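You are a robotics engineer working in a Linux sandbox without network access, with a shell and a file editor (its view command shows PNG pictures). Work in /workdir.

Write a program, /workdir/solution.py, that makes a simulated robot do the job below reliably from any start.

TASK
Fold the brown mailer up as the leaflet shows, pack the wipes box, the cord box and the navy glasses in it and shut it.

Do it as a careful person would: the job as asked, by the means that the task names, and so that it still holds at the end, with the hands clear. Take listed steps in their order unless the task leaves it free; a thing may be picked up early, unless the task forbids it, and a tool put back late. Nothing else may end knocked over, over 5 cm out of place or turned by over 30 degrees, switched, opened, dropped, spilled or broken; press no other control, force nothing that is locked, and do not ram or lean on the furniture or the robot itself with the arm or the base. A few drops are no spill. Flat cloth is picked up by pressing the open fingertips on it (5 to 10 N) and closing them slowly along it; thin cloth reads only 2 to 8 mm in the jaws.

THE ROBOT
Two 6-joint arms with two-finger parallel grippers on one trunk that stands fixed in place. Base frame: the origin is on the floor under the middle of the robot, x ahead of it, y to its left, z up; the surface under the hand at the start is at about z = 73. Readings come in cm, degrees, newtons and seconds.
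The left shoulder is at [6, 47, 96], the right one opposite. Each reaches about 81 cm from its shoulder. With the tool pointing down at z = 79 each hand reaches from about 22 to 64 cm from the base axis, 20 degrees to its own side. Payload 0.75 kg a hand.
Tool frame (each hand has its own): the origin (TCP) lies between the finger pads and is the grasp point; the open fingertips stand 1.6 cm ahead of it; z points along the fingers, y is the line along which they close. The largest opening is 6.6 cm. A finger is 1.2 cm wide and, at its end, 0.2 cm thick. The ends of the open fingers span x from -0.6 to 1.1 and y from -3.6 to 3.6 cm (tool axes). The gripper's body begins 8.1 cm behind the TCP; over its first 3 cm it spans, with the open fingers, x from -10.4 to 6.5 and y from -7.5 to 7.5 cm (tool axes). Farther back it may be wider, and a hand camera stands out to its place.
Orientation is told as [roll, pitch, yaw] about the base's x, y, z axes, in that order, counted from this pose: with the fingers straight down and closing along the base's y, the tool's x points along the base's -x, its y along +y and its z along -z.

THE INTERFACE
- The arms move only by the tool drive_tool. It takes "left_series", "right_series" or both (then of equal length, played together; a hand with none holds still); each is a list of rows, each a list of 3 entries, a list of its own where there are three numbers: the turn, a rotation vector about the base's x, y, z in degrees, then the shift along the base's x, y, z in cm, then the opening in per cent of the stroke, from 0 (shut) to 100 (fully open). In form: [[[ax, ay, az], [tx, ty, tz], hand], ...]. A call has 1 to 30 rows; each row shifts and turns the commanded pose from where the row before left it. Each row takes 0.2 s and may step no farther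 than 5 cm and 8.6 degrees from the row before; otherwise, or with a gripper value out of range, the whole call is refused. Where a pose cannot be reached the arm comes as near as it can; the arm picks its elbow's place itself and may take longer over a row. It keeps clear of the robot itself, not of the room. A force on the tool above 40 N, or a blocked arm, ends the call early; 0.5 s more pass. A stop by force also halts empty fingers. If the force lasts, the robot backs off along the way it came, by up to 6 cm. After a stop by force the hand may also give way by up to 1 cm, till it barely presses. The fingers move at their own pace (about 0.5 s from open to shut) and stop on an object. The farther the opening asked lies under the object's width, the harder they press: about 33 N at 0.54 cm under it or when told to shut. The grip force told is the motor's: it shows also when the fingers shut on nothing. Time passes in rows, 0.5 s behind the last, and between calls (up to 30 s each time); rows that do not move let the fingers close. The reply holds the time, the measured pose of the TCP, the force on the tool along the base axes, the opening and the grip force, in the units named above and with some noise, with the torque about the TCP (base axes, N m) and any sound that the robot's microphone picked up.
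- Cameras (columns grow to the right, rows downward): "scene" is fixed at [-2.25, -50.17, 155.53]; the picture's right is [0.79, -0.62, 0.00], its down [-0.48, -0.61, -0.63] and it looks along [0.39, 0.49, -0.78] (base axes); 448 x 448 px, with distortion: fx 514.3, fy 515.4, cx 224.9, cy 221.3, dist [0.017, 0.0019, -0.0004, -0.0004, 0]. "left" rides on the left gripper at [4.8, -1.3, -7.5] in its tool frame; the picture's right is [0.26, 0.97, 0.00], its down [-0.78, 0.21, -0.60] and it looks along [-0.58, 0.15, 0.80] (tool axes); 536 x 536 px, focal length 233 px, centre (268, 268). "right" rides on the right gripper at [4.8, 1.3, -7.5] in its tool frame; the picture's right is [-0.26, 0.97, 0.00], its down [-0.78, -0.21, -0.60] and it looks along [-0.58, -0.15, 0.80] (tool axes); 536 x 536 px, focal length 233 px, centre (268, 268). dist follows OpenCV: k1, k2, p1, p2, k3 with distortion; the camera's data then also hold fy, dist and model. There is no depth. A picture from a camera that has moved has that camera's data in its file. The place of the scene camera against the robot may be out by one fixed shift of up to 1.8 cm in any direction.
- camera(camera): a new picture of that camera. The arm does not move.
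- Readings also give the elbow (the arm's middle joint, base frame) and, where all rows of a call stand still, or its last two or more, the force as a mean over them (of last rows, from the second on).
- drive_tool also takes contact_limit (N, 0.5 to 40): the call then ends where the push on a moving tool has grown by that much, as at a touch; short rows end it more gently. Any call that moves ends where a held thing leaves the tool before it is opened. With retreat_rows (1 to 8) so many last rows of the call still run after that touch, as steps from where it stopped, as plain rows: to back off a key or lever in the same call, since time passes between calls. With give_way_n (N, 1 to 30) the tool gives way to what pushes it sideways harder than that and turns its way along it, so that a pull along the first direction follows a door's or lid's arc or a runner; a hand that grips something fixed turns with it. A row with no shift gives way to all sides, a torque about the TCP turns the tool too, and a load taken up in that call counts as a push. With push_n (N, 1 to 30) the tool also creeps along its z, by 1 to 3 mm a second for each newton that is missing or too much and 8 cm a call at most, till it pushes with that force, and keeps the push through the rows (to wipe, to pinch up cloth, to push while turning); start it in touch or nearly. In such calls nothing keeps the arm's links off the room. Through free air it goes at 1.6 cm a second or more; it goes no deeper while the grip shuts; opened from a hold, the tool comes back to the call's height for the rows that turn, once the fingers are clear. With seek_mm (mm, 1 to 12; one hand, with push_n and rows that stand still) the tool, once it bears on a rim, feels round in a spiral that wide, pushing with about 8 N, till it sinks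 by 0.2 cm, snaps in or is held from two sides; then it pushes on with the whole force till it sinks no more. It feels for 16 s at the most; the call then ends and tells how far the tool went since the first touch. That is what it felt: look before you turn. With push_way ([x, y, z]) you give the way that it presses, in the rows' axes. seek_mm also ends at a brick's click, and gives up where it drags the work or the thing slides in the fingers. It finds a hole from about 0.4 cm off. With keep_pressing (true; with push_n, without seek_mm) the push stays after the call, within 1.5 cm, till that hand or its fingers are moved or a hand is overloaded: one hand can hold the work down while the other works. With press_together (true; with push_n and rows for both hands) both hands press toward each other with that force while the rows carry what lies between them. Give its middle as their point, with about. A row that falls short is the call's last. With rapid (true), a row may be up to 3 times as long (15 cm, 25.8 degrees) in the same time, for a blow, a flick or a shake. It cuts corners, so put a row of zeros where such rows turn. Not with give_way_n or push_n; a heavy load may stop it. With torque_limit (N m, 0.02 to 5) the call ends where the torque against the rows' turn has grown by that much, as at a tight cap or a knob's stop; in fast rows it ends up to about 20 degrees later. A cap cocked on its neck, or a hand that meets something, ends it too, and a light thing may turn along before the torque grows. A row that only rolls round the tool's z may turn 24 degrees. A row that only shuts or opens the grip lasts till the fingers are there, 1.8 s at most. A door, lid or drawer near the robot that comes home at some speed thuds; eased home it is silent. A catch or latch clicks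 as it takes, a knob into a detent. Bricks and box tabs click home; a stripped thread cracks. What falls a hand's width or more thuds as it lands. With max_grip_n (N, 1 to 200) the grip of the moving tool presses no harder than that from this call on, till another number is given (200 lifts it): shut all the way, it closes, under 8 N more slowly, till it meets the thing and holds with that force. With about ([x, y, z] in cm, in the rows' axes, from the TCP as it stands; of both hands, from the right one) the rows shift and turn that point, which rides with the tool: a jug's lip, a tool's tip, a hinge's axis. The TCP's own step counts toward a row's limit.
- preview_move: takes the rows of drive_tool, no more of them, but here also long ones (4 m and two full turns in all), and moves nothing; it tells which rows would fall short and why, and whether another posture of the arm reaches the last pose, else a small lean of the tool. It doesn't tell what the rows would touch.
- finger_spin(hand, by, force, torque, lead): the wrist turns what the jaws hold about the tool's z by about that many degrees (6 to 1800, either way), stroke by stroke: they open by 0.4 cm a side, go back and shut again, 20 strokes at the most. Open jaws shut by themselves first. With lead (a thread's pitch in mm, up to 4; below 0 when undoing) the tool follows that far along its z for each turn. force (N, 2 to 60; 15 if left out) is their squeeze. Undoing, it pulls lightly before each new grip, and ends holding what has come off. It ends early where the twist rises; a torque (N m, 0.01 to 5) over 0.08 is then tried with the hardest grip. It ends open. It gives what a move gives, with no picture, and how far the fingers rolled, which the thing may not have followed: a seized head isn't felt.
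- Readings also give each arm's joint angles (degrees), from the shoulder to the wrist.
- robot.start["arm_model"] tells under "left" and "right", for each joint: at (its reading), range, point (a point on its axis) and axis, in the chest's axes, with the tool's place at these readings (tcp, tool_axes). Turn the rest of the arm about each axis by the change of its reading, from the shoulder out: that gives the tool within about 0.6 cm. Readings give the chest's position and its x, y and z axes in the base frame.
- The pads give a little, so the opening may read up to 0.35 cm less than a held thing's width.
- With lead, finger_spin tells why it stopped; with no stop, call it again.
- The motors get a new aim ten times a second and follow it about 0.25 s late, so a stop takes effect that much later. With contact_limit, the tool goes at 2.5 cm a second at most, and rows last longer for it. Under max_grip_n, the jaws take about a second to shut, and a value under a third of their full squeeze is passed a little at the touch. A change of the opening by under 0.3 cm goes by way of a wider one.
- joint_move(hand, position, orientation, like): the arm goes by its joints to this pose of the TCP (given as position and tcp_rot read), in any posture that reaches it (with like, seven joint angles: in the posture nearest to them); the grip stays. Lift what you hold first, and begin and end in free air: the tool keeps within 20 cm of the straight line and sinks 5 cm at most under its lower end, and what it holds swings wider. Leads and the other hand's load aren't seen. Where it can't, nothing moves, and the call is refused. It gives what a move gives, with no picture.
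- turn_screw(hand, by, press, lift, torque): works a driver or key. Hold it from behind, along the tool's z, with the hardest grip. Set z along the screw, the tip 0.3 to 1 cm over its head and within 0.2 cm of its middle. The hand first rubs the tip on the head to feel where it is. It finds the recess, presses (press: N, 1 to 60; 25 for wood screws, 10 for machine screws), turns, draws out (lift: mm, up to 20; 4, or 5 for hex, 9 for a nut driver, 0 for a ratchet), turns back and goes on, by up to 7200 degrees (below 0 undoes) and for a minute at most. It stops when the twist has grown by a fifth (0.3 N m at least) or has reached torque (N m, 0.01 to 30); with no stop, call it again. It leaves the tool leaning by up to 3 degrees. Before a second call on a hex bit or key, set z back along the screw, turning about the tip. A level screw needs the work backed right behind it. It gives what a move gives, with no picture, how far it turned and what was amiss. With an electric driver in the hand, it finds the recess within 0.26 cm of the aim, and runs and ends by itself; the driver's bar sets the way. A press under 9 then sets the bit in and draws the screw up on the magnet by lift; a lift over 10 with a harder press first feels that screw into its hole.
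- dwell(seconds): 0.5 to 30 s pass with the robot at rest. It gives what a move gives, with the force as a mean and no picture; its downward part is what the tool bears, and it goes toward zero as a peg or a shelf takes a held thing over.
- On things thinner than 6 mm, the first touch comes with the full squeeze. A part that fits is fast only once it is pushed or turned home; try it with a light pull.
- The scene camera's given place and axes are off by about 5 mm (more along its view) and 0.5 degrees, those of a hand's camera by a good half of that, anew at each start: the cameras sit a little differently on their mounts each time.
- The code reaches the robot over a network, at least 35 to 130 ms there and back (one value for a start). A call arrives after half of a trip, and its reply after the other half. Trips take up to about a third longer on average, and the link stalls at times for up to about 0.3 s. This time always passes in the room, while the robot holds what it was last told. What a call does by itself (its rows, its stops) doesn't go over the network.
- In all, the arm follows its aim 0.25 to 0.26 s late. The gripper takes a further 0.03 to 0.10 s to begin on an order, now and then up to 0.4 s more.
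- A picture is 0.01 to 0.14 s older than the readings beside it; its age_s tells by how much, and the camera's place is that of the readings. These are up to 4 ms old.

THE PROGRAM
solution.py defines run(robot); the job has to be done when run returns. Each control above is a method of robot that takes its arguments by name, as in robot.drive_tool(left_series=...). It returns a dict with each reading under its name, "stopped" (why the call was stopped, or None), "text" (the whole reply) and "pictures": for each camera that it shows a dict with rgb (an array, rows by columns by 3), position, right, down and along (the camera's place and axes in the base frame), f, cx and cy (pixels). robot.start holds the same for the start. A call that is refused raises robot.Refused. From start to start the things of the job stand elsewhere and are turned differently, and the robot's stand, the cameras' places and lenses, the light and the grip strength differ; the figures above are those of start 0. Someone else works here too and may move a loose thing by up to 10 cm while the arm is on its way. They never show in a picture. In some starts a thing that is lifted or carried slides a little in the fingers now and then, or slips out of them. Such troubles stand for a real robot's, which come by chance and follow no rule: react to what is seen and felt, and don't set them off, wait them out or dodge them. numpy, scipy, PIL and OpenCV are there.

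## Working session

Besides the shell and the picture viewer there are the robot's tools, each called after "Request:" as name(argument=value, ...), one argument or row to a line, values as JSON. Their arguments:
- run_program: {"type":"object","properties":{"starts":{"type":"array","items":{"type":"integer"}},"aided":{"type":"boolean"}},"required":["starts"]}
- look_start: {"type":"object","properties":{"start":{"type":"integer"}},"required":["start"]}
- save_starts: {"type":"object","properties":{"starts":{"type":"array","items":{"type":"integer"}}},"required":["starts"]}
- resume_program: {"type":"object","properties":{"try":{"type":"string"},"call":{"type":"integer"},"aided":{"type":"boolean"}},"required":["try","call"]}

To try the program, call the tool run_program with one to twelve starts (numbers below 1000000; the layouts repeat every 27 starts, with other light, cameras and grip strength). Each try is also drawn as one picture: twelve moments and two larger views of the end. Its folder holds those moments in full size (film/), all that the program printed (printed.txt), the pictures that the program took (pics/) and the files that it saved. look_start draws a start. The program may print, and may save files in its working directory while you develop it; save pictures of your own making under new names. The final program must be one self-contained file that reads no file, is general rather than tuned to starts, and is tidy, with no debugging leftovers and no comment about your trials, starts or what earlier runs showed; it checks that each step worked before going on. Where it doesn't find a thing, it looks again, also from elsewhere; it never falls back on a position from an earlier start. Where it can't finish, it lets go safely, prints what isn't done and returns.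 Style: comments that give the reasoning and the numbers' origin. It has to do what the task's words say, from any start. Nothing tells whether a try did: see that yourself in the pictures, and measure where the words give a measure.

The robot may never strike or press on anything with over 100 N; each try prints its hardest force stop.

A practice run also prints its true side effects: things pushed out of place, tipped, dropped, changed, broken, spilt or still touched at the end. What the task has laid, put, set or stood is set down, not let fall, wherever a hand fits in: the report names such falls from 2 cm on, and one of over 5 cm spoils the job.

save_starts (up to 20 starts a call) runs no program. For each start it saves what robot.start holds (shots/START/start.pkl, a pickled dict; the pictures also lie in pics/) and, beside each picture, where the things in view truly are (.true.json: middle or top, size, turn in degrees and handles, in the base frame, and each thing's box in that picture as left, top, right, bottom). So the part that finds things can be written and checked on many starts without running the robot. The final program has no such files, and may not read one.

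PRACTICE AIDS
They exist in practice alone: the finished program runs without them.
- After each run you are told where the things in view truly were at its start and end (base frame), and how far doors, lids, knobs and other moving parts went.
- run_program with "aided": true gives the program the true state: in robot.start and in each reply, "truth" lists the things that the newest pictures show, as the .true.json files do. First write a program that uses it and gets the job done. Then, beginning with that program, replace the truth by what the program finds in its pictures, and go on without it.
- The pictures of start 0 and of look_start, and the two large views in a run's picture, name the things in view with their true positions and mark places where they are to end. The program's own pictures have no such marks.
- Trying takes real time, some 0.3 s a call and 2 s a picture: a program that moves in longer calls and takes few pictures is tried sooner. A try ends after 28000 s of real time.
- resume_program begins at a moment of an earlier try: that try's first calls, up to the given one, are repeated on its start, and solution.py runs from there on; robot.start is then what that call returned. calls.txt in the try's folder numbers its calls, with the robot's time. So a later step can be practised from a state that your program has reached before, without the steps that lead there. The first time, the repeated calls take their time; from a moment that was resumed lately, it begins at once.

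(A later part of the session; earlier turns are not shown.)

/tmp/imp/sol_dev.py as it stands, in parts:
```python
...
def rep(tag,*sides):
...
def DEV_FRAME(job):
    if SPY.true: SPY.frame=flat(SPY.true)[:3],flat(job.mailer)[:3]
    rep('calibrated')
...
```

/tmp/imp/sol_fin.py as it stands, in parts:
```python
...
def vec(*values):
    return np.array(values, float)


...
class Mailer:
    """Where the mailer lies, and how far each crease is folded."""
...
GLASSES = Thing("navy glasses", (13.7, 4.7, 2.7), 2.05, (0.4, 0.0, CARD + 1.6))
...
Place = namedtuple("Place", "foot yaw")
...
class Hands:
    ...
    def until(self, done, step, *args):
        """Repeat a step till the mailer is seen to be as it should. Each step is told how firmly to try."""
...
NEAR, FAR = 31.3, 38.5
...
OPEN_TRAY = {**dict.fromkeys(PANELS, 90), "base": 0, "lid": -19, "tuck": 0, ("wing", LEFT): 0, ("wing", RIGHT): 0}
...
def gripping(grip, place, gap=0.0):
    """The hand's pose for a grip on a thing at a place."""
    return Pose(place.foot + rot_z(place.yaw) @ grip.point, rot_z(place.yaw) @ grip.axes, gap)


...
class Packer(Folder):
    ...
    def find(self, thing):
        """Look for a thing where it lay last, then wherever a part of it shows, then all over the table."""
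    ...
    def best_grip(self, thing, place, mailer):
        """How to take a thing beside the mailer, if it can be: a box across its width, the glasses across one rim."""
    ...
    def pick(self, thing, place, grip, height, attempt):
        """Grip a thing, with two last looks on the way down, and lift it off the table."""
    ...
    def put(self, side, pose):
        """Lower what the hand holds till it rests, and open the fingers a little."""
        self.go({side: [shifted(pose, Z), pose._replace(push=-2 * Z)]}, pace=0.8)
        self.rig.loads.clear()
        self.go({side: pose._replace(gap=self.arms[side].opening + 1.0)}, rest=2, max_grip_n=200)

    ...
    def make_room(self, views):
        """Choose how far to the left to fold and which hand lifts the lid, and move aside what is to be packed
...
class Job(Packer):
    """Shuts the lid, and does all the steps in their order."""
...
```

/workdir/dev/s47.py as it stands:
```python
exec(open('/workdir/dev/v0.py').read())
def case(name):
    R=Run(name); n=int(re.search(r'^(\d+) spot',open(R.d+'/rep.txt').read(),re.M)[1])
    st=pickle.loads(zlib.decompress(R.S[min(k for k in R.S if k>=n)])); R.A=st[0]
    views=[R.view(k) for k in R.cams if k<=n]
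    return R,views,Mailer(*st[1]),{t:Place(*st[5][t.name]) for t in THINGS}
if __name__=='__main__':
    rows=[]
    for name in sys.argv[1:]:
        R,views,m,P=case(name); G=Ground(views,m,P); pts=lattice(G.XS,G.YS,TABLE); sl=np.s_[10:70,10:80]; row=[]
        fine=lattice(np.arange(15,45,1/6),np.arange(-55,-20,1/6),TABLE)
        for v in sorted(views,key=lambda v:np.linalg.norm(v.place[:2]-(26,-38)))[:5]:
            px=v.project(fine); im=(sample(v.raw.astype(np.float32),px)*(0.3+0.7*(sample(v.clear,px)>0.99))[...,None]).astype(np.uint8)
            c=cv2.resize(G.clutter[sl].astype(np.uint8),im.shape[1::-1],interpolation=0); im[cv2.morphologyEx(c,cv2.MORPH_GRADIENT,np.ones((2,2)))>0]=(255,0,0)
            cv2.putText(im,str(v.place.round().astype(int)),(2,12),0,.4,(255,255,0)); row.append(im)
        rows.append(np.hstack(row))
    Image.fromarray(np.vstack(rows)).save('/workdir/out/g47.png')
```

View /workdir/out/inside_093.png

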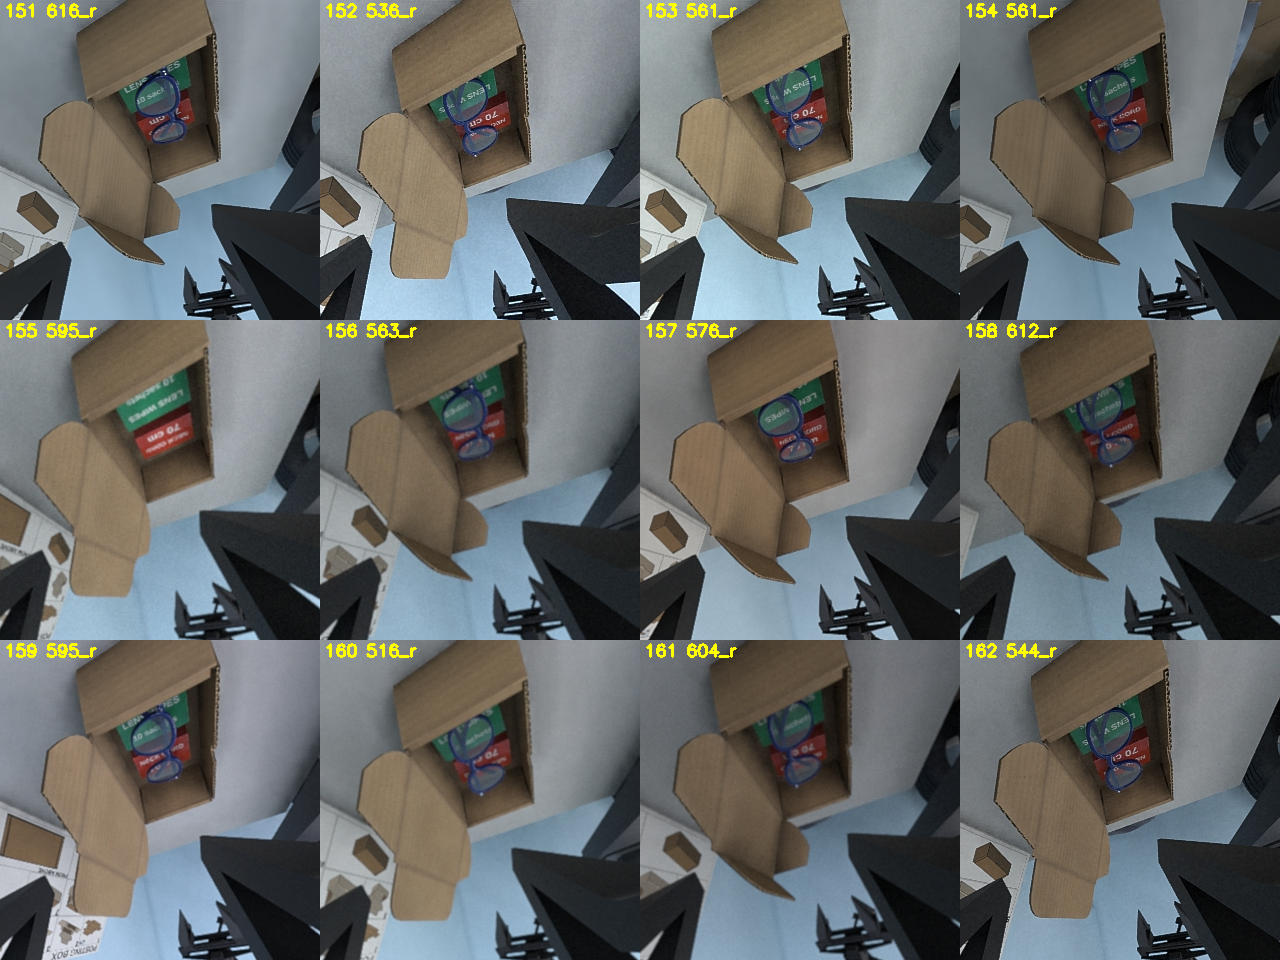

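View /workdir/out/f155.png

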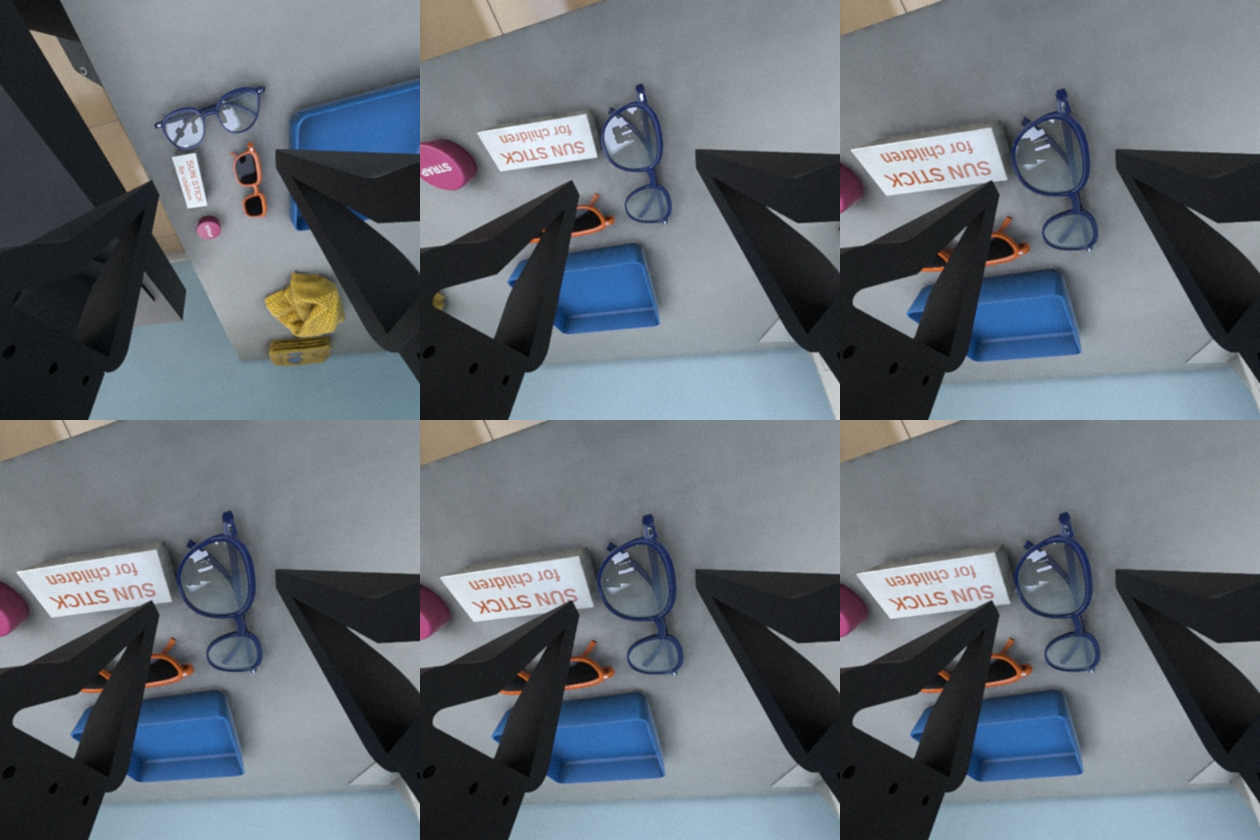

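```bash
cd /workdir; ls runs/093_start155 runs/094_start155; cat runs/093_start155/printed.txt; cat runs/094_start155/rep.txt | head -60; cat dev/s48.py; cat dev/wrap.py
```

```text
runs/093_start155:
calls.txt
film
film.png
pics
printed.txt
solution.py

runs/094_start155:
calls.txt
film
film.png
log.pkl
looks.pkl
pics
printed.txt
rep.txt
solution.py
states.pkl
Stopped because the step 'pack' failed 6 times. Not done: packing the navy glasses, shutting the lid.
cal 16 16
25 calibrated: | M(32.6,4.1,30.4)
37 spot (3, 1) cost 1.2: |
37 == move_aside('navy glasses')) 0 t52 |
  39 navy glasses at [ 31. -23.] 32 err [-0.08  0.06] 0
39 aside Place(foot=([28., -27., 73.]), yaw=-13): |
42 hover True [0. 0.]: |
  42 navy glasses at [ 31. -23.] 32 err [-0.08  0.06] 0
45 hover True [0. 0.]: |
  45 navy glasses at [ 31. -23.] 32 err [-0.08  0.06] 0
48 grip: r p[-11.6 -22.3 0.9] e[0.2 0.1 -0. ] F[-1 -1 1] g4.5 |
51 set: r p[-17.4 -26.7 0.8] e[-0. -0. -0.1] F[-2 -1 8] g4.5 |
  54 navy glasses at [ 27.8 -27. ] 346 err [-0.06  0.04] -2
54 == test() 0 t78 |
  56 navy glasses at [ 27.8 -27. ] 346 err [-0.06  0.04] -2
56 grip [3.2 0. 0.9] Place(foot=([27.8, -27. , 73. ]), yaw=346): |
59 hover True [0. 0.]: |
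  59 navy glasses at [ 27.8 -27. ] 348 err [-0.06  0.04] 0
62 hover True [0. 0.]: |
  62 navy glasses at [ 27.8 -27. ] 348 err [-0.06  0.04] 0
68 grip: r p[-17.6 -26.7 0.9] e[-0.1 -0.1 -0. ] F[0 0 0] g4.5 |
70 set: r p[-17.7 -26.9 0.8] e[-0.3 -0.4 -0.1] F[0 -1 10] g4.5 |
71 END: |
__name__='x'
exec(open('/workdir/dev/s47.py').read())
import time
from multiprocessing import Pool
old=open('/workdir/out/src_093/c_3things.py').read(); i=old.index('class Ground'); NS=dict(globals()); exec(old[i:],NS); Old=NS['Ground']
def one(d):
    name=d[6:].replace('_start','_')
    try: R,views,m,P=case(name)
    except Exception as e: return None
    t=time.process_time(); G=Ground(views,m,P); t=time.process_time()-t; O=Old(views,m,P)
    q=next((q for r in R.L for q in r.get('truth') or [] if q['name']=='sun stick'),None)
    if not q: return None
    x,y=q['centre'][:2]; XS,YS=G.XS,G.YS; on=(abs(XS-x)<1.2)[:,None]&((YS>y)&(YS<y+4))[None]; near=(abs(XS-x)<4)[:,None]&(abs(YS-y)<7)[None]
    work=((XS>20)&(XS<62))[:,None]&(abs(YS)<40)[None]
    extra=G.clutter&~O.clutter&~near&work
    return name,round(O.clutter[on].mean(),2),round(G.clutter[on].mean(),2),int(extra.sum()),int((extra&~grown(O.clutter,2)).sum()),round(t,1)
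__name__='__main__'; one.__module__='__main__'
with Pool(6) as p: o=[r for r in p.map(one,sorted(glob.glob('runs/08[458]_start*')+glob.glob('runs/09[24]_start*'))) if r]
print(len(o),'cpu',max(r[5] for r in o)); print('; '.join(f'{r[0]} {r[1]}>{r[2]} +{r[3]}/{r[4]}' for r in o if r[1]<.95 or r[3]>5))

# ================= dev only =================
import pickle, base64, zlib, traceback, time
np.set_printoptions(precision=2,suppress=True,linewidth=200)
class Spy:
    def __init__(s,robot,n0=0):
        s.r=robot; s.start=robot.start; s.Refused=robot.Refused; s.n=n0; s.log=[]; s.seen={}; s.true=None; s.shown=None; s.note(robot.start,'start'); s.job=None; s.states={}
        s.lines=[]; s.looks=[]; s.frame=None; s.t=0; s.steps=[]
    def note(s,r,kind):
        s.cur={q['name']:q for q in r.get('truth') or []}; s.seen.update(s.cur)
        if 'brown mailer' in s.cur or s.true: s.true=true_mailer(s.cur,s.true)
        d=dict(r,kind=kind,n=s.n); d['pictures']={k:{**p,'rgb':None} for k,p in (r.get('pictures') or {}).items()}; s.log.append(d); return d
    def __getattr__(s,name):
        f=getattr(s.r,name)
        def g(**kw):
            r=f(**kw); s.n+=1; d=s.note(r,name); s.t=r.get('time_s',s.t)
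            if s.job: d['goal']={k:tuple(a.goal) for k,a in s.job.arms.items()}
            if name!='camera':
                ex=[l[:170] for l in r['text'].split('\n') if not l.startswith(('left_','right_','chest','time_s')) and 'joints allow' not in l and 'stops so far' not in l]
                if ex: s.lines.append(f'  # {s.n} {ex}')
            return r
        return g
    def mine(s,c,yaw):
        t,m=s.frame; return rot_z(m[2]-t[2])@(vec(*c[:2],73)-vec(*t[:2],73))+vec(*m[:2],73),yaw+m[2]-t[2]
    def truth(s):
        if not s.true or not s.frame: return None
        c,y=s.mine(s.true.centre,s.true.yaw); return Mailer(*c[:2],y,s.true.angles)
    def save(s):
        pickle.dump(s.log,open('log.pkl','wb')); pickle.dump(s.states,open('states.pkl','wb')); pickle.dump((s.frame,s.looks),open('looks.pkl','wb')); open('rep.txt','w').write('\n'.join(s.lines)+'\n')
SPY=None
def flat(m): return m and (*m.centre[:2],m.yaw,dict(m.angles))
def snap():
    j=SPY.job
    SPY.states[SPY.n]=zlib.compress(pickle.dumps(({k:{**a.__dict__,'goal':tuple(a.goal)} for k,a in j.arms.items()},flat(j.mailer),flat(SPY.true),SPY.frame,j.ground and j.ground.__dict__,
        {t.name:tuple(p) for t,p in j.places.items()},{k:v for k,v in j.__dict__.items() if k not in('rig','arms','mailer','ground','places','seen','source')})))
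def restore(j):
    if 'STATE' not in globals(): return False
    A,M,T,SPY.frame,G,P,O=pickle.loads(zlib.decompress(base64.b64decode(STATE)))
    for k in A: j.arms[k].__dict__.update(A[k]); j.arms[k].goal=Pose(*j.arms[k].goal)
    j.mailer=j.seen=Mailer(*M); j.__dict__.update(O); j.places={t:Place(*P[t.name]) for t in THINGS if t.name in P}
    if T: SPY.true=true_mailer(SPY.cur,Mailer(*T))
    if G: j.ground=Ground.__new__(Ground); j.ground.__dict__.update(G)
    return True
def rep(tag,*sides):
    tag=re.sub(r"Thing\(name=|, size.*?berth.*?\)\)|, array\(\[\[(.|\n)*\]\].*\)(?=\))|np.float64|array|, <<run.*?0x\w+>",'',tag)
    m=SPY.job.mailer or Mailer(0,0,0); c,M=m.centre,m.axes; o=f'{SPY.n} {tag}:'
    if tag[:2] in('==','!!'): o=f'{SPY.n} {tag} t{SPY.t:.0f}'; SPY.steps.append(tag)
    snap()
    for k in sides:
        a=SPY.job.arms[k]; p=a.pose()
        o+=f" {a.name[0]} p{((p.tip-c)@M).round(1)} e{((p.tip-a.goal.tip)@M).round(1)} F{(a.force@M).round().astype(int)} g{a.opening}"
    t=SPY.truth()
    if t:
        tilt=SPY.seen['brown mailer']['tilt']; s=SPY.shown; x=show(t,s)
        if s and np.linalg.norm(s.centre-t.centre)<.15 and abs(s.yaw-t.yaw)<.8: x=x[x.index(')')+1:]; t=Mailer(*s.centre[:2],s.yaw,t.angles)
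        o+=' | '+x+(f' tilt{tilt}' if tilt else '')
        SPY.shown=t.folded({n:a for n,a in s.angles.items() if abs(a-t.angles[n])<=1.5}) if s else t
    SPY.lines.append(' '.join(o.split()).replace('[ ','['))
def DEV(l): SPY.lines.append(f"cal {len(l['traces'])} {len(l['agreeing'])}")
def DEV_FRAME(job):
    if SPY.true: SPY.frame=flat(SPY.true)[:3],flat(job.mailer)[:3]
    rep('calibrated')
def DEV_ROUTE(l):
    if l['least']>5: SPY.lines.append(f"  route risk {l['least']:.0f} {NAME[l['side']]}")
def DEV_THING(thing,place):
    o=f'{thing.name} at {place.foot[:2]} {place.yaw:.0f}'
    if thing.name in SPY.seen and SPY.frame:
        q=SPY.seen[thing.name]; c,y=SPY.mine(q['centre'],q['yaw']); o+=f' err {(place.foot-c)[:2]} {wrap(place.yaw-y,180):.0f}'
    SPY.lines.append(f'  {SPY.n} {o}')
_view=Hands.view
def view(self,side):
    v=_view(self,side); v.n=SPY.n; return v
Hands.view=view
_track=globals().get('track'); CHEAT=False
def track(views,expected,before,*a,**k):
    t=SPY.truth(); t0=time.time(); m=t if CHEAT else _track(views,expected,before,*a,**k)
    SPY.looks.append(dict(n=SPY.n,views=[v.n for v in views],expected=flat(expected),before=flat(before),true=flat(t),found=flat(m),step=SPY.steps[-1:],a=a,k=k,tilt=SPY.seen.get('brown mailer',{}).get('tilt')))
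    if CHEAT or not m: rep('look')
    elif t: rep(f'look fit{FIT[0]:.2f} err({(m.centre-t.centre)[0]:.1f},{(m.centre-t.centre)[1]:.1f},{m.yaw-t.yaw:.0f}) '+' '.join(f'{SHORT[n]}{m.angles[n]-t.angles[n]:+.0f}' for n in CREASES if abs(m.angles[n]-t.angles[n])>4))
    else: rep(f'look fit{FIT[0]:.2f} '+show(m,before))
    return m
def run(robot):
    global SPY
    SPY=Spy(robot,globals().get('N0',0)); job=SPY.job=Job(SPY); t0=time.time(); end='END'
    try: main(job,restore(job))
    except Trouble as e: end='ABORT '+str(e)
    except Exception: end='CRASH '+traceback.format_exc()[-300:]
    rep(end); SPY.save()
    print(end,f'{SPY.t:.0f}s real {time.time()-t0:.0f}s;',' '.join(x[3:] for x in SPY.steps if not x.endswith(' 0')).replace('an arm was stopped','!')[:300])
FIT=[0]
def DEV_TRACK(l): FIT[0]=l['fit']
```

```bash
cd /workdir; grep -n -i "stop\|force" runs/093_start155/calls.txt | head; sed -n 505,535p runs/093_start155/calls.txt | cut -c1-200; sed -n 225,352p src/a_core.py
```

```text
505 1021.0 s drive_tool
506 1022.3 s drive_tool
507 1023.7 s drive_tool
508 1029.4 s drive_tool
509 1029.5 s camera
510 1029.7 s camera
511 1032.0 s drive_tool
512 1032.2 s camera
513 1032.3 s camera
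514 1036.8 s drive_tool
515 1036.9 s camera
516 1037.0 s camera
517 1039.4 s drive_tool
518 1039.5 s camera
519 1039.8 s camera
520 1048.1 s drive_tool
521 1050.1 s drive_tool
522 1050.2 s camera
523 1054.2 s drive_tool
524 1055.0 s drive_tool
525 1055.1 s camera
526 1056.4 s drive_tool
527 1057.2 s drive_tool
528 1058.0 s drive_tool
529 1058.2 s camera
530 1059.2 s drive_tool
531 1060.0 s drive_tool
532 1061.8 s drive_tool
533 1063.0 s drive_tool
534 1064.3 s drive_tool
535 1065.7 s drive_tool
        return solve_joints(self.side, tcp, pose.axes, near) - self.miscount

    def slack(self, pose):
        """How many degrees the joints keep from their ends, and the wrist from its dead point."""
        q = self.joints_for(pose)
        return min((q - JOINT_LOW).min(), (JOINT_HIGH - q).min(), q[2] - 14, q[4] - 14)

    def command_for(self, q, push):
        tcp, axes, points, pivots = chain(self.side, q)
        # Weight (N), centre and last carrying joint of the upper arm, the forearm and the hand.
        links = ((7.7, points[1] + 0.75 * (points[2] - points[1]), 1),
                 (7.3, points[2] + pivots[3] * 18.8, 2), (7.0, points[3] + axes @ vec(-2.2, 0, 9.8), 5))
        weight = sum((np.cross(centre - points, -load * Z) * pivots).sum(1) * (np.arange(6) <= last)
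                     for load, centre, last in links) / 100
        outside = (np.cross(tcp + axes[:, 2] * TIP - points, push) * pivots).sum(1) / 100
        return chain(self.side, q + SAG * weight + FRICTION * self.drag + GIVE * outside)[:2]

    def step(self, pose):
        """The turn and shift of the command that take the hand on to a pose close by."""
        q = self.joints_for(pose, self.planned)
        self.drag = np.clip(self.drag + (q - self.planned) / 0.06, -1, 1)
        before, self.command = self.command, self.command_for(q, pose.push)
        self.planned, self.goal = q, pose
        return turn_of(self.command[1] @ before[1].T), self.command[0] - before[0]

    def between(self, a, b, share):
        """A pose on the straight way from a to b.

        Wide turns follow the joints, which keeps the wrist clear of its dead point.
        """
        spin = turn_of(b.axes @ a.axes.T)
        axes = turn(spin * share) @ a.axes
        if self.swing(a, b) > 30:
            first, last = self.joints_for(a), self.joints_for(b)
            axes = chain(self.side, first + (last - first) * share + self.miscount)[1]
        return Pose(a.tip + (b.tip - a.tip) * share, axes, a.gap + (b.gap - a.gap) * share,
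                    a.push + (b.push - a.push) * share)

    def swing(self, a, b):
        """How far the joint that turns most has to turn from a to b."""
        return abs(self.joints_for(b) - self.joints_for(a)).max()


class Rig:
    """Both arms, moved together along lists of poses."""

    def __init__(self, robot):
        self.robot = robot
        self.arms = {side: Arm(side, robot.start) for side in SIDES}
        self.clicks = 0
        self.loads = {}     # for a hand that carries a thing, points on that thing in the hand's axes

    def move(self, paths, pace=3.0, turn_pace=7.0, rest=0, free=False, **options):
        """Follow paths {side: poses} in step, at `pace` cm a row. False if the robot stopped short.

        With free, the hands end in free air, and their readings correct the planning.
        """
        paths = {side: [self.arms[side].goal, *([path] if isinstance(path, Pose) else path)]
                 for side, path in paths.items()}
        stages = []
        for index in range(1, max(map(len, paths.values()))):
            legs = {side: (path + path[-1:] * index)[index - 1:index + 1] for side, path in paths.items()}
            count = int(max(max(np.linalg.norm(b.tip - a.tip) / pace, np.linalg.norm(b.push - a.push) / 8,
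                                self.arms[side].swing(a, b) / turn_pace)
                            for side, (a, b) in legs.items())) + 1
            stages += [{side: self.arms[side].between(a, b, k / count) for side, (a, b) in legs.items()}
                       for k in range(1, count + 1)]
        stages += stages[-1:] * rest
        while stages:
            stages = self.play(stages, options)
        if stages is None:
            return False
        if free:
            loose = [side for side in paths if self.arms[side].is_free()]
            for side in loose:
                self.arms[side].resume()
            return len(loose) == len(paths)
        return True

    def play(self, stages, options):
        """Send as many stages as fit in one call. Gives those that remain, None if the way is barred."""
        rows, owners = {side: [] for side in stages[0]}, []
        for number, stage in enumerate(stages, 1):
            steps = {side: self.arms[side].step(pose) for side, pose in stage.items()}
            # A row may hold 8.6 degrees and 5 cm at the most, and a call 30 rows.
            parts = int(max(max(np.linalg.norm(spin) / 8.4, np.linalg.norm(shift) / 4.8)
                            for spin, shift in steps.values())) + 1
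            for side, (spin, shift) in steps.items():
                opening = float(np.clip(stage[side].gap / STROKE * 100, 0, 100))
                rows[side] += [[(spin / parts).tolist(), (shift / parts).tolist(), opening]] * parts
            owners += [number] * parts
            if len(owners) > 26:
                break
        reply = self.robot.drive_tool(**{NAME[side] + "_series": rows[side] for side in rows}, **options)
        self.clicks += reply["text"].count("click")
        still = {side: (arm.read_tcp, arm.read_axes) for side, arm in self.arms.items()
                 if all(np.linalg.norm(row[1]) < 0.01 for row in rows.get(side, ()))}
        for arm in self.arms.values():
            arm.read(reply)
        # A stop resets the commands of both hands, a pose out of reach that of the one.
        goals = {side: arm.goal for side, arm in self.arms.items()}
        reset = [arm for arm in self.arms.values()
                 if reply["stopped"] or arm.name + " hand out of reach" in reply["text"]]
        for arm in reset:
            if arm.side not in still:
                arm.drag = np.zeros(6)      # the force that is read has the joints' friction in it already
            arm.resume(-arm.force)
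            arm.command = still.get(arm.side, arm.command)
        # Card that gives way between the fingers is taken for a lost load: both hands then go on.
        slid = re.search(r"stopped in row (\d+).*held thing left", reply["text"])
        if slid and self.loads:
            self.loads.clear()
        elif slid:
            number = owners[min(int(slid[1]), len(owners)) - 1]
            return [{**goals, **stage} for stage in stages[min(number, len(stages) - 1):]]
        return None if reset else stages[owners[-1]:]

    def place(self, paths, within=0.1, **options):
        """Move through free air, and correct until the readings agree with the last poses."""
        ends = {side: end_of(path) for side, path in paths.items()}
        for _ in range(3):
            if not self.move(paths, free=True, **options):
                return False
            paths = {side: end for side, end in ends.items() if self.arms[side].miss(end) > within}
            if not paths:
                break
        return all(self.arms[side].miss(end) < 1.2 for side, end in paths.items())
```

```bash
cd /workdir; cat > dev/e58.py <<'E'
_survey=Job.survey
def survey(job):
    v=_survey(job); DEV_FRAME(job); return v
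Job.survey=survey
_free=Job.free_place
Job.free_place=lambda job,thing,*a: Place(vec(31,-29,73),2) if thing is GLASSES else _free(job,thing,*a)
def main(job,resumed):
    plan=job.make_room(job.survey()); tray=Mailer(FAR,plan[0],0,OPEN_TRAY); done=[]
    job.ground.clutter[:]=False
    def test(attempt):
        place=job.find(GLASSES); grip=job.best_grip(GLASSES,place,tray)
        if not attempt and (gripping(grip,place).tip[0]>place.foot[0]): grip=grip._replace(point=grip.point*(-1,1,1))
        rep(f'grip {grip and grip.point} {place}')
        job.pick(GLASSES,place,grip,3.5,attempt); job.put(grip.side,job.source); done.append(1)
    job.until(lambda _:done,test)
E
./mk e58; cp solution.py /tmp/imp/sol_fin.py; cd /tmp/imp; python3 -c "import sol_fin"
```

```text
(no output)
```

Request:
run_program(
  starts=[155],
  aided=true,
)

```text
start 155: the program ran to its end; ended at 132 s after 90 calls; force stops 1, the hardest at 51 N; side effects: none; picture: runs/095_start155/film.png
truly, at the start (base frame, cm): brown mailer middle [32.7, 4.1, 73.1], turned -59.0 degrees; wipes box middle [56.0, -20.4, 73.8], turned 2.0 degrees; brown mailer inside top [33.0, 4.3, 73.3], turned -59.0 degrees; cord box middle [47.3, 30.8, 73.8], turned -144.0 degrees; navy glasses middle [31.4, -23.0, 74.3], turned 32.0 degrees; brown mailer left back ear middle [33.7, 18.4, 73.1], turned to 0.0 degrees (shut 90.0, open 0.0); brown mailer left outer wall middle [26.1, 15.3, 73.1], turned to -0.0 degrees (shut 90.0, open 0.0); brown mailer back wall middle [39.9, 8.3, 73.1], turned to -0.0 degrees (shut 90.0, open 0.0); brown mailer left wall top middle [24.3, 18.3, 73.1], turned to -0.0 degrees (shut 90.0, open 0.0); navy glasses right temple middle [30.5, -22.5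, 73.8], turned to 87.6 degrees (shut 88.0, open 0.0); navy glasses left temple middle [31.3, -22.0, 73.2], turned to 85.0 degrees (shut 85.0, open 0.0); brown mailer left lid wing middle [41.2, 21.9, 73.1], turned to 0.0 degrees (shut 90.0, open 0.0); brown mailer right front ear middle [31.7, -10.2, 73.1], turned to -0.0 degrees (shut 90.0, open 0.0); brown mailer left inner wall middle [22.6, 21.2, 73.1], turned to -0.0 degrees (shut 90.0, open 0.0); brown mailer left front ear middle [19.7, 10.1, 73.1], turned to -0.0 degrees (shut 90.0, open 0.0); brown mailer lid middle [46.8, 12.5, 73.1], turned to -0.0 degrees (shut 90.0, open 0.0)
truly, at the end (base frame, cm): brown mailer middle [32.7, 4.1, 73.1], turned -59.0 degrees; wipes box middle [56.0, -20.4, 73.8], turned 2.0 degrees; brown mailer inside top [33.0, 4.3, 73.3], turned -59.0 degrees; cord box middle [47.3, 30.8, 73.8], turned -144.0 degrees; navy glasses middle [30.9, -29.6, 74.3], turned 4.0 degrees; navy glasses left temple middle [31.3, -28.6, 73.2], turned to 85.0 degrees (shut 85.0, open 0.0); navy glasses right temple middle [30.3, -28.7, 73.8], turned to 87.7 degrees (shut 88.0, open 0.0); orange sunglasses middle [34.7, -39.8, 73.9], turned -91.0 degrees; sun stick middle [26.4, -36.5, 74.2], turned -94.0 degrees; blue tray middle [49.5, -40.0, 74.7], turned -90.0 degrees; brown mailer right inner wall middle [42.8, -13.0, 73.1], turned to -0.0 degrees (shut 90.0, open 0.0); strap tin middle [26.3, -46.5, 74.0], turned -90.0 degrees; brown mailer right front ear middle [31.7, -10.2, 73.1], turned to -0.0 degrees (shut 90.0, open 0.0); brown mailer right wall top middle [41.1, -10.1, 73.1], turned to -0.0 degrees (shut 90.0, open 0.0); brown mailer left back ear middle [33.7, 18.4, 73.1], turned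 to 0.0 degrees (shut 90.0, open 0.0); brown mailer left lid wing middle [41.2, 21.9, 73.1], turned to 0.0 degrees (shut 90.0, open 0.0)
truly, parts that move: brown mailer left back ear turns from 90 (shut) to 0 (open) degrees: 0 at the start, 0 to 0 on the way, 0 at the end; brown mailer left outer wall turns from 90 (shut) to 0 (open) degrees: -0 at the start, -0 to -0 on the way, -0 at the end; brown mailer back wall turns from 90 (shut) to 0 (open) degrees: -0 at the start, -0 to -0 on the way, -0 at the end; brown mailer left wall top turns from 90 (shut) to 0 (open) degrees: -0 at the start, -0 to -0 on the way, -0 at the end; navy glasses right temple turns from 88 (shut) to 0 (open) degrees: 87.6 at the start, 87.6 to 87.7 on the way, 87.7 at the end; navy glasses left temple turns from 85 (shut) to 0 (open) degrees: 85 at the start, 84.9 to 85 on the way, 85 at the end; brown mailer left lid wing turns from 90 (shut) to 0 (open) degrees: 0 at the start, 0 to 0 on the way, 0 at the end; brown mailer right front ear turns from 90 (shut) to 0 (open) degrees: -0 at the start, -0 to -0 on the way, -0 at the end
END 132s real 185s; a finger met something beside the navy glasses test() 1
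```

```bash
cd /workdir; cp out/solution_093.py solution.py; cat runs/095_start155/rep.txt
```

```text
cal 16 16
25 calibrated: | M(32.6,4.1,30.4)
37 spot (1, 1) cost 1.0: |
37 == move_aside('navy glasses')) 0 t53 |
  39 navy glasses at [ 31.2 -23. ] 32 err [0.12 0.07] 0
39 aside Place(foot=([31., -29., 73.]), yaw=2): |
41 hover True [-0.2 0. ]: |
  41 navy glasses at [ 31. -23.] 32 err [-0.08  0.07] 0
43 hover True [0. 0.]: |
  43 navy glasses at [ 31. -23.] 32 err [-0.08  0.07] 0
48 grip: r p[-12.1 -22.4 0.8] e[-0.2 0.1 -0.1] F[1 0 -1] g4.5 |
51 set: r p[-15.6 -29.4 0.8] e[-0.3 -0.2 -0.1] F[-2 -1 7] g4.5 |
  54 navy glasses at [ 31.  -29.4] 2 err [-0.04 -0.03] -1
54 == test() 0 t78 |
  56 navy glasses at [ 31.  -29.4] 2 err [-0.04 -0.03] -1
56 grip [-3.2 0. 0.9] Place(foot=([31. , -29.4, 73. ]), yaw=2): |
59 hover True [0.2 0. ]: |
  59 navy glasses at [ 31.2 -29.4] 2 err [ 0.16 -0.03] -1
61 hover True [0. 0.]: |
  61 navy glasses at [ 31.2 -29.4] 2 err [ 0.16 -0.03] -1
  # 65 ['stopped in row 4 (right hand): the force on the tool passed its limit at 51 N (the readings are from after the stop); the commanded pose is now the measured one']
65 !! a finger met something beside the navy glasses t90 l p[30. 16.4 16.9] e[0. 0. 0.] F[-1 1 -1] g6.59 r p[-20.6 -26.8 2.5] e[0. 0. 0.] F[1 1 6] g6.59 |
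75 look fit0.82 err(0.0,0.1,0) : |
75 == test() 1 t106 |
  78 navy glasses at [ 31.2 -29.4] 2 err [ 0.16 -0.03] -1
78 grip [3.2 0. 0.9] Place(foot=([31.2, -29.4, 73. ]), yaw=2): |
80 hover True [-0.2 0. ]: |
  80 navy glasses at [ 31.  -29.4] 2 err [-0.04 -0.03] -1
82 hover True [0. 0.]: |
  82 navy glasses at [ 31.  -29.4] 2 err [-0.04 -0.03] -1
87 grip: r p[-14.8 -29.7 1.2] e[0.8 -0.1 0.3] F[-1 0 0] g4.52 |
89 set: r p[-15.3 -29.8 1.2] e[0.2 -0.1 0.3] F[-1 0 5] g4.52 |
90 END: |
```

```bash
cd /workdir; for f in runs/0[789]*_start*/rep.txt; do grep -A3 "hover" $f | grep -H --label=$f "!! an arm" | cut -c1-150; done | head; ./build; cp solution.py /tmp/imp/sol_fin.py; (cd /tmp/imp; python3 -c "import sol_fin"); awk 'length>120' solution.py | wc -l; diff solution.py out/solution_093.py; cp solution.py out/solution_096.py; rm -rf out/src_096; cp -r src out/src_096
```

```text
runs/075_start27/rep.txt:470 !! an arm was stopped t982 l p[21.6 17.9 1.7] e[0. 0. 0.] F[3 -2 -1] g6.6 r p[0.9 -17.7 21.3] e[-0.1 -0. 0. ] F[0 0 -1] g
runs/084_start64/rep.txt:402 !! an arm was stopped t847 l p[18.1 20.7 16.6] e[0.1 -0.1 -0. ] F[-2 0 0] g6.55 r p[12.5 -18. 6.2] e[0.9 0.8 3.4] F[-13 -
runs/084_start64/rep.txt:440 !! an arm was stopped t909 l p[17.9 20.7 16.8] e[0. -0.1 -0.1] F[0 1 1] g6.55 r p[11.4 -18.5 1.8] e[0.4 0.2 1.2] F[-10 -6
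once: ['Exception', 'filter', 'run']
unused right_wall {'_attempt'}
unused roll_side {'_attempt'}
2205 lines; longer than 124: []
0
1691d1690
<         self.blocked = []   # the grips where a finger came down on something that the map does not show
1736,1737d1734
<         if any(np.linalg.norm(pose.tip - tip) < 2.5 for tip in self.blocked):
<             return 0.0
1778,1780c1775
<         if not self.rig.place({side: pose}, pace=1.0, within=0.25):
<             self.blocked.append(pose.tip)
<             raise Trouble(f"a finger met something beside the {thing.name}")
---
>         self.place({side: pose}, pace=1.0, within=0.25)
```

```bash
cd /workdir; awk '$1>=385 && $1<=470 || $2>=385 && $2<=470' runs/084_start64/rep.txt | cut -c1-220 | head -40
```

```text
387 look fit0.86 err(-0.0,0.0,-0) tL-5 iL+5: |
387 == pack('wipes box',) 0 t817 |
  390 wipes box at [ 50.4 -14. ] 156 err [ 0.1  -0.02] -1
  392 wipes box at [ 50.4 -14. ] 156 err [ 0.1  -0.02] -1
  395 cord box at [61.  26.2] 12 err [0.18 0.07] 0
  397 navy glasses at [ 35.4 -25.6] 356 err [-0.09 -0.18] -2
  399 wipes box at [ 50.4 -14. ] 154 err [ 0.1  -0.02] -3
399 aside Place(foot=([50., -14., 73.]), yaw=139): |
401 hover True [0.2 0.4]: |
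  401 wipes box at [ 50.6 -13.6] 156 err [0.3  0.38] -1
402 !! an arm was stopped t847 l p[18.1 20.7 16.6] e[0.1 -0.1 -0. ] F[-2 0 0] g6.55 r p[12.5 -18. 6.2] e[0.9 0.8 3.4] F[-13 -8 4] g6.59 |
411 look fit0.86 err(-0.1,0.1,0) tL-5 iL+5: |
411 == pack('wipes box',) 1 t861 |
417 look fit0.86 err(-0.1,0.1,-0) tL-5 iL+5: |
  420 wipes box at [ 50.4 -14. ] 156 err [ 0.1  -0.02] -1
  422 wipes box at [ 50.4 -14. ] 156 err [ 0.1  -0.02] -1
  425 cord box at [61.  26.2] 12 err [0.18 0.07] 0
  427 navy glasses at [ 35.4 -25.6] 356 err [-0.09 -0.18] -2
  429 wipes box at [ 50.4 -14. ] 154 err [ 0.1  -0.02] -3
429 aside Place(foot=([49., -15., 73.]), yaw=154): |
432 hover True [-0.4 0.6]: |
  432 wipes box at [ 50.  -13.4] 156 err [-0.3   0.58] -1
435 hover True [-0.2 0.2]: |
  435 wipes box at [ 50.  -13.4] 156 err [-0.3   0.58] -1
440 !! an arm was stopped t909 l p[17.9 20.7 16.8] e[0. -0.1 -0.1] F[0 1 1] g6.55 r p[11.4 -18.5 1.8] e[0.4 0.2 1.2] F[-10 -6 4] g6.59 |
450 look fit0.86 err(-0.1,0.1,-0) tL-5 iL+5: |
450 == pack('wipes box',) 2 t924 |
456 look fit0.86 err(-0.0,0.1,-0) tL-5 iL+5: |
  459 wipes box at [ 50.4 -14. ] 158 err [ 0.1  -0.02] 1
  461 wipes box at [ 50.4 -14. ] 156 err [ 0.1  -0.02] -1
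  464 cord box at [61.  26.2] 14 err [0.18 0.07] 2
  466 navy glasses at [ 35.4 -25.6] 358 err [-0.09 -0.18] 0
  468 wipes box at [ 50.4 -14. ] 156 err [ 0.1  -0.02] -1
468 aside Place(foot=([49., -15., 73.]), yaw=156): |
470 on top: r p[12.1 -18.7 1.9] e[0. 0.1 -0. ] F[2 2 14] g2.37 |
```

Request:
run_program(
  starts=[182,163,164,165,166,167,168,169,170,171,172,173],
)

```text
start 182: the program ran to its end; ended at 1375 s after 694 calls; force stops 5, the hardest at 46 N; side effects: none; picture: runs/096_start182/film.png
truly, at the start (base frame, cm): brown mailer middle [32.7, 4.1, 73.1], turned -59.0 degrees; wipes box middle [56.0, -20.4, 73.8], turned 2.0 degrees; brown mailer inside top [33.0, 4.3, 73.3], turned -59.0 degrees; cord box middle [47.3, 30.8, 73.8], turned -144.0 degrees; navy glasses middle [31.4, -23.0, 74.3], turned 32.0 degrees; brown mailer left back ear middle [33.7, 18.4, 73.1], turned to 0.0 degrees (shut 90.0, open 0.0); brown mailer left lid wing middle [41.2, 21.9, 73.1], turned to 0.0 degrees (shut 90.0, open 0.0); brown mailer back wall middle [39.9, 8.3, 73.1], turned to -0.0 degrees (shut 90.0, open 0.0); brown mailer lid middle [46.8, 12.5, 73.1], turned to -0.0 degrees (shut 90.0, open 0.0); navy glasses right temple middle [30.5, -22.5, 73.8], turned to 87.6 degrees (shut 88.0, open 0.0); navy glasses left temple middle [31.3, -22.0, 73.2], turned to 85.0 degrees (shut 85.0, open 0.0); brown mailer right inner wall middle [42.8, -13.0, 73.1], turned to -0.0 degrees (shut 90.0, open 0.0); brown mailer left outer wall middle [26.1, 15.3, 73.1], turned to -0.0 degrees (shut 90.0, open 0.0); brown mailer right wall top middle [41.1, -10.1, 73.1], turned to -0.0 degrees (shut 90.0, open 0.0); brown mailer right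 front ear middle [31.7, -10.2, 73.1], turned to -0.0 degrees (shut 90.0, open 0.0); brown mailer left wall top middle [24.3, 18.3, 73.1], turned to -0.0 degrees (shut 90.0, open 0.0)
truly, at the end (base frame, cm): brown mailer right wall top middle [40.1, -6.1, 79.4], turned to 94.0 degrees (shut 90.0, open 0.0); brown mailer left wall top middle [39.8, 12.9, 79.5], turned to 90.2 degrees (shut 90.0, open 0.0); brown mailer right outer wall middle [40.1, -6.4, 76.3], turned to 89.6 degrees (shut 90.0, open 0.0); brown mailer right lid wing middle [40.3, -5.0, 76.9], turned to 97.9 degrees (shut 90.0, open 0.0); brown mailer left outer wall middle [39.8, 13.3, 76.3], turned to 89.6 degrees (shut 90.0, open 0.0); brown mailer left lid wing middle [40.0, 11.8, 76.9], turned to 97.4 degrees (shut 90.0, open 0.0); brown mailer right inner wall middle [40.1, -5.7, 76.3], turned to 85.4 degrees (shut 90.0, open 0.0); brown mailer right front ear middle [37.0, -6.1, 76.4], turned to 89.4 degrees (shut 90.0, open 0.0); brown mailer left inner wall middle [39.8, 12.6, 76.4], turned to 89.1 degrees (shut 90.0, open 0.0); brown mailer left front ear middle [36.6, 12.9, 76.4], turned to 89.4 degrees (shut 90.0, open 0.0); brown mailer lid middle [40.0, 3.4, 79.2], turned to 91.4 degrees (shut 90.0, open 0.0); brown mailer tuck flap middle [35.1, 3.3, 76.2], turned to 88.0 degrees (shut 90.0, open 0.0); brown mailer front wall middle [34.5, 3.3, 76.3], turned to 84.6 degrees (shut 90.0, open 0.0); brown mailer back wall middle [45.1, 3.5, 76.3], turned to 91.2 degrees (shut 90.0, open 0.0); orange sunglasses middle [34.6, -39.9, 73.9], turned -87.0 degrees; sun stick middle [26.3, -36.5, 74.2], turned -94.0 degrees
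truly, parts that move: brown mailer left back ear turns from 90 (shut) to 0 (open) degrees: 0 at the start, -74 to 163.4 on the way, 89.5 at the end; brown mailer left lid wing turns from 90 (shut) to 0 (open) degrees: 0 at the start, 0 to 172 on the way, 97.4 at the end; brown mailer back wall turns from 90 (shut) to 0 (open) degrees: -0 at the start, -0 to 161.6 on the way, 91.2 at the end; brown mailer lid turns from 90 (shut) to 0 (open) degrees: -0 at the start, -47.1 to 91.5 on the way, 91.4 at the end; navy glasses right temple turns from 88 (shut) to 0 (open) degrees: 87.6 at the start, 87.4 to 87.7 on the way, 87.6 at the end; navy glasses left temple turns from 85 (shut) to 0 (open) degrees: 85 at the start, 84.7 to 85 on the way, 85 at the end; brown mailer right inner wall turns from 90 (shut) to 0 (open) degrees: -0 at the start, -0.3 to 109.8 on the way, 85.4 at the end; brown mailer left outer wall turns from 90 (shut) to 0 (open) degrees: -0 at the start, -0.1 to 90.7 on the way, 89.6 at the end
The mailer is folded, packed and shut.

start 163: the program ran to its end; ended at 1263 s after 598 calls; force stops 0; side effects: none; picture: runs/096_start163/film.png
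truly, at the start (base frame, cm): brown mailer middle [31.5, 7.3, 73.1], turned -117.0 degrees; wipes box middle [56.3, -20.2, 73.8], turned 22.0 degrees; brown mailer inside top [31.9, 7.1, 73.3], turned -117.0 degrees; cord box middle [53.8, 30.1, 73.8], turned 8.0 degrees; navy glasses middle [35.1, -21.1, 74.3], turned -18.0 degrees; brown mailer left outer wall middle [37.4, 18.9, 73.1], turned to -0.0 degrees (shut 90.0, open 0.0); brown mailer left wall top middle [39.0, 22.0, 73.1], turned to -0.0 degrees (shut 90.0, open 0.0); brown mailer left back ear middle [44.1, 14.0, 73.1], turned to 0.0 degrees (shut 90.0, open 0.0); brown mailer left inner wall middle [40.6, 25.0, 73.1], turned to -0.0 degrees (shut 90.0, open 0.0); brown mailer left front ear middle [29.6, 21.5, 73.1], turned to -0.0 degrees (shut 90.0, open 0.0); brown mailer back wall middle [38.9, 3.5, 73.1], turned to -0.0 degrees (shut 90.0, open 0.0); brown mailer front wall middle [24.1, 11.1, 73.1], turned to 0.0 degrees (shut 90.0, open 0.0); brown mailer left lid wing middle [51.2, 9.6, 73.1], turned to 0.0 degrees (shut 90.0, open 0.0); brown mailer right wall top middle [24.0, -7.4, 73.1], turned to -0.0 degrees (shut 90.0, open 0.0); brown mailer right outer wall middle [25.6, -4.3, 73.1], turned to -0.0 degrees (shut 90.0, open 0.0); brown mailer right back ear middle [33.4, -6.9, 73.1], turned to 0.0 degrees (shut 90.0, open 0.0)
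truly, at the end (base frame, cm): brown mailer left wall top middle [38.9, 14.2, 79.4], turned to 90.6 degrees (shut 90.0, open 0.0); brown mailer right wall top middle [39.9, -4.8, 79.4], turned to 94.1 degrees (shut 90.0, open 0.0); brown mailer left outer wall middle [38.8, 14.6, 76.3], turned to 89.6 degrees (shut 90.0, open 0.0); brown mailer left lid wing middle [39.1, 13.1, 76.9], turned to 97.6 degrees (shut 90.0, open 0.0); brown mailer right outer wall middle [39.9, -5.1, 76.3], turned to 89.6 degrees (shut 90.0, open 0.0); brown mailer left inner wall middle [38.9, 13.9, 76.4], turned to 88.8 degrees (shut 90.0, open 0.0); brown mailer right lid wing middle [40.0, -3.6, 76.9], turned to 97.8 degrees (shut 90.0, open 0.0); brown mailer right front ear middle [36.7, -4.9, 76.4], turned to 89.4 degrees (shut 90.0, open 0.0); brown mailer right inner wall middle [39.9, -4.4, 76.3], turned to 85.2 degrees (shut 90.0, open 0.0); brown mailer left front ear middle [35.7, 14.1, 76.4], turned to 89.5 degrees (shut 90.0, open 0.0); brown mailer lid middle [39.4, 4.7, 79.2], turned to 91.4 degrees (shut 90.0, open 0.0); brown mailer back wall middle [44.4, 5.0, 76.3], turned to 91.2 degrees (shut 90.0, open 0.0); brown mailer tuck flap middle [34.5, 4.5, 76.2], turned to 88.0 degrees (shut 90.0, open 0.0); brown mailer front wall middle [33.9, 4.4, 76.3], turned to 84.5 degrees (shut 90.0, open 0.0); sun stick middle [26.3, -36.5, 74.2], turned -94.0 degrees; orange sunglasses middle [34.6, -39.9, 73.9], turned -87.0 degrees
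truly, parts that move: brown mailer left outer wall turns from 90 (shut) to 0 (open) degrees: -0 at the start, -0.1 to 90.3 on the way, 89.6 at the end; brown mailer left wall top turns from 90 (shut) to 0 (open) degrees: -0 at the start, -0.1 to 98.7 on the way, 90.6 at the end; brown mailer left back ear turns from 90 (shut) to 0 (open) degrees: 0 at the start, -75.8 to 161 on the way, 89.5 at the end; brown mailer left inner wall turns from 90 (shut) to 0 (open) degrees: -0 at the start, -0.2 to 109.6 on the way, 88.8 at the end; brown mailer left front ear turns from 90 (shut) to 0 (open) degrees: -0 at the start, -75.8 to 172 on the way, 89.5 at the end; brown mailer back wall turns from 90 (shut) to 0 (open) degrees: -0 at the start, -0 to 162 on the way, 91.2 at the end; brown mailer front wall turns from 90 (shut) to 0 (open) degrees: 0 at the start, 0 to 160.5 on the way, 84.5 at the end; brown mailer left lid wing turns from 90 (shut) to 0 (open) degrees: 0 at the start, 0 to 172 on the way, 97.6 at the end
The mailer is folded, packed and shut.

start 164: the program ran to its end; ended at 1153 s after 555 calls; force stops 0; side effects: none; picture: runs/096_start164/film.png
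truly, at the start (base frame, cm): brown mailer middle [30.1, 3.9, 73.1], turned -81.0 degrees; wipes box middle [48.2, -18.4, 73.8], turned -102.0 degrees; brown mailer inside top [30.5, 4.0, 73.3], turned -81.0 degrees; cord box middle [51.4, 30.1, 73.8], turned -49.0 degrees; navy glasses middle [32.1, -28.5, 74.3], turned 28.0 degrees; brown mailer right inner wall middle [33.3, -15.7, 73.1], turned to -0.0 degrees (shut 90.0, open 0.0); brown mailer right wall top middle [32.7, -12.4, 73.1], turned to -0.0 degrees (shut 90.0, open 0.0); brown mailer left back ear middle [36.2, 16.8, 73.1], turned to 0.0 degrees (shut 90.0, open 0.0); navy glasses right temple middle [31.2, -28.0, 73.8], turned to 87.6 degrees (shut 88.0, open 0.0); navy glasses left temple middle [32.0, -27.5, 73.2], turned to 85.0 degrees (shut 85.0, open 0.0); brown mailer right outer wall middle [32.1, -8.9, 73.1], turned to -0.0 degrees (shut 90.0, open 0.0); brown mailer left outer wall middle [28.0, 16.7, 73.1], turned to -0.0 degrees (shut 90.0, open 0.0); brown mailer right back ear middle [40.0, -6.4, 73.1], turned to 0.0 degrees (shut 90.0, open 0.0); brown mailer back wall middle [38.3, 5.3, 73.1], turned to -0.0 degrees (shut 90.0, open 0.0); brown mailer left wall top middle [27.4, 20.2, 73.1], turned to -0.0 degrees (shut 90.0, open 0.0); brown mailer left lid wing middle [44.5, 17.4, 73.1], turned to 0.0 degrees (shut 90.0, open 0.0)
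truly, at the end (base frame, cm): brown mailer left wall top middle [40.6, 14.3, 79.4], turned to 94.8 degrees (shut 90.0, open 0.0); brown mailer right wall top middle [41.8, -4.7, 79.4], turned to 93.8 degrees (shut 90.0, open 0.0); brown mailer left outer wall middle [40.6, 14.6, 76.3], turned to 89.6 degrees (shut 90.0, open 0.0); brown mailer left lid wing middle [40.8, 13.2, 76.9], turned to 96.0 degrees (shut 90.0, open 0.0); brown mailer right outer wall middle [41.8, -5.0, 76.3], turned to 89.6 degrees (shut 90.0, open 0.0); brown mailer right front ear middle [38.7, -4.9, 76.3], turned to 89.4 degrees (shut 90.0, open 0.0); brown mailer right lid wing middle [41.9, -3.6, 76.9], turned to 97.8 degrees (shut 90.0, open 0.0); brown mailer left inner wall middle [40.6, 13.9, 76.3], turned to 84.5 degrees (shut 90.0, open 0.0); brown mailer left front ear middle [37.4, 14.1, 76.3], turned to 89.4 degrees (shut 90.0, open 0.0); brown mailer right inner wall middle [41.8, -4.3, 76.3], turned to 85.5 degrees (shut 90.0, open 0.0); brown mailer lid middle [41.2, 4.8, 79.2], turned to 91.4 degrees (shut 90.0, open 0.0); brown mailer front wall middle [35.8, 4.4, 76.3], turned to 85.1 degrees (shut 90.0, open 0.0); brown mailer tuck flap middle [36.3, 4.5, 76.2], turned to 88.0 degrees (shut 90.0, open 0.0); brown mailer back wall middle [46.3, 5.1, 76.3], turned to 91.2 degrees (shut 90.0, open 0.0); sun stick middle [26.3, -41.5, 74.2], turned -94.0 degrees; orange sunglasses middle [34.6, -44.9, 73.9], turned -87.0 degrees
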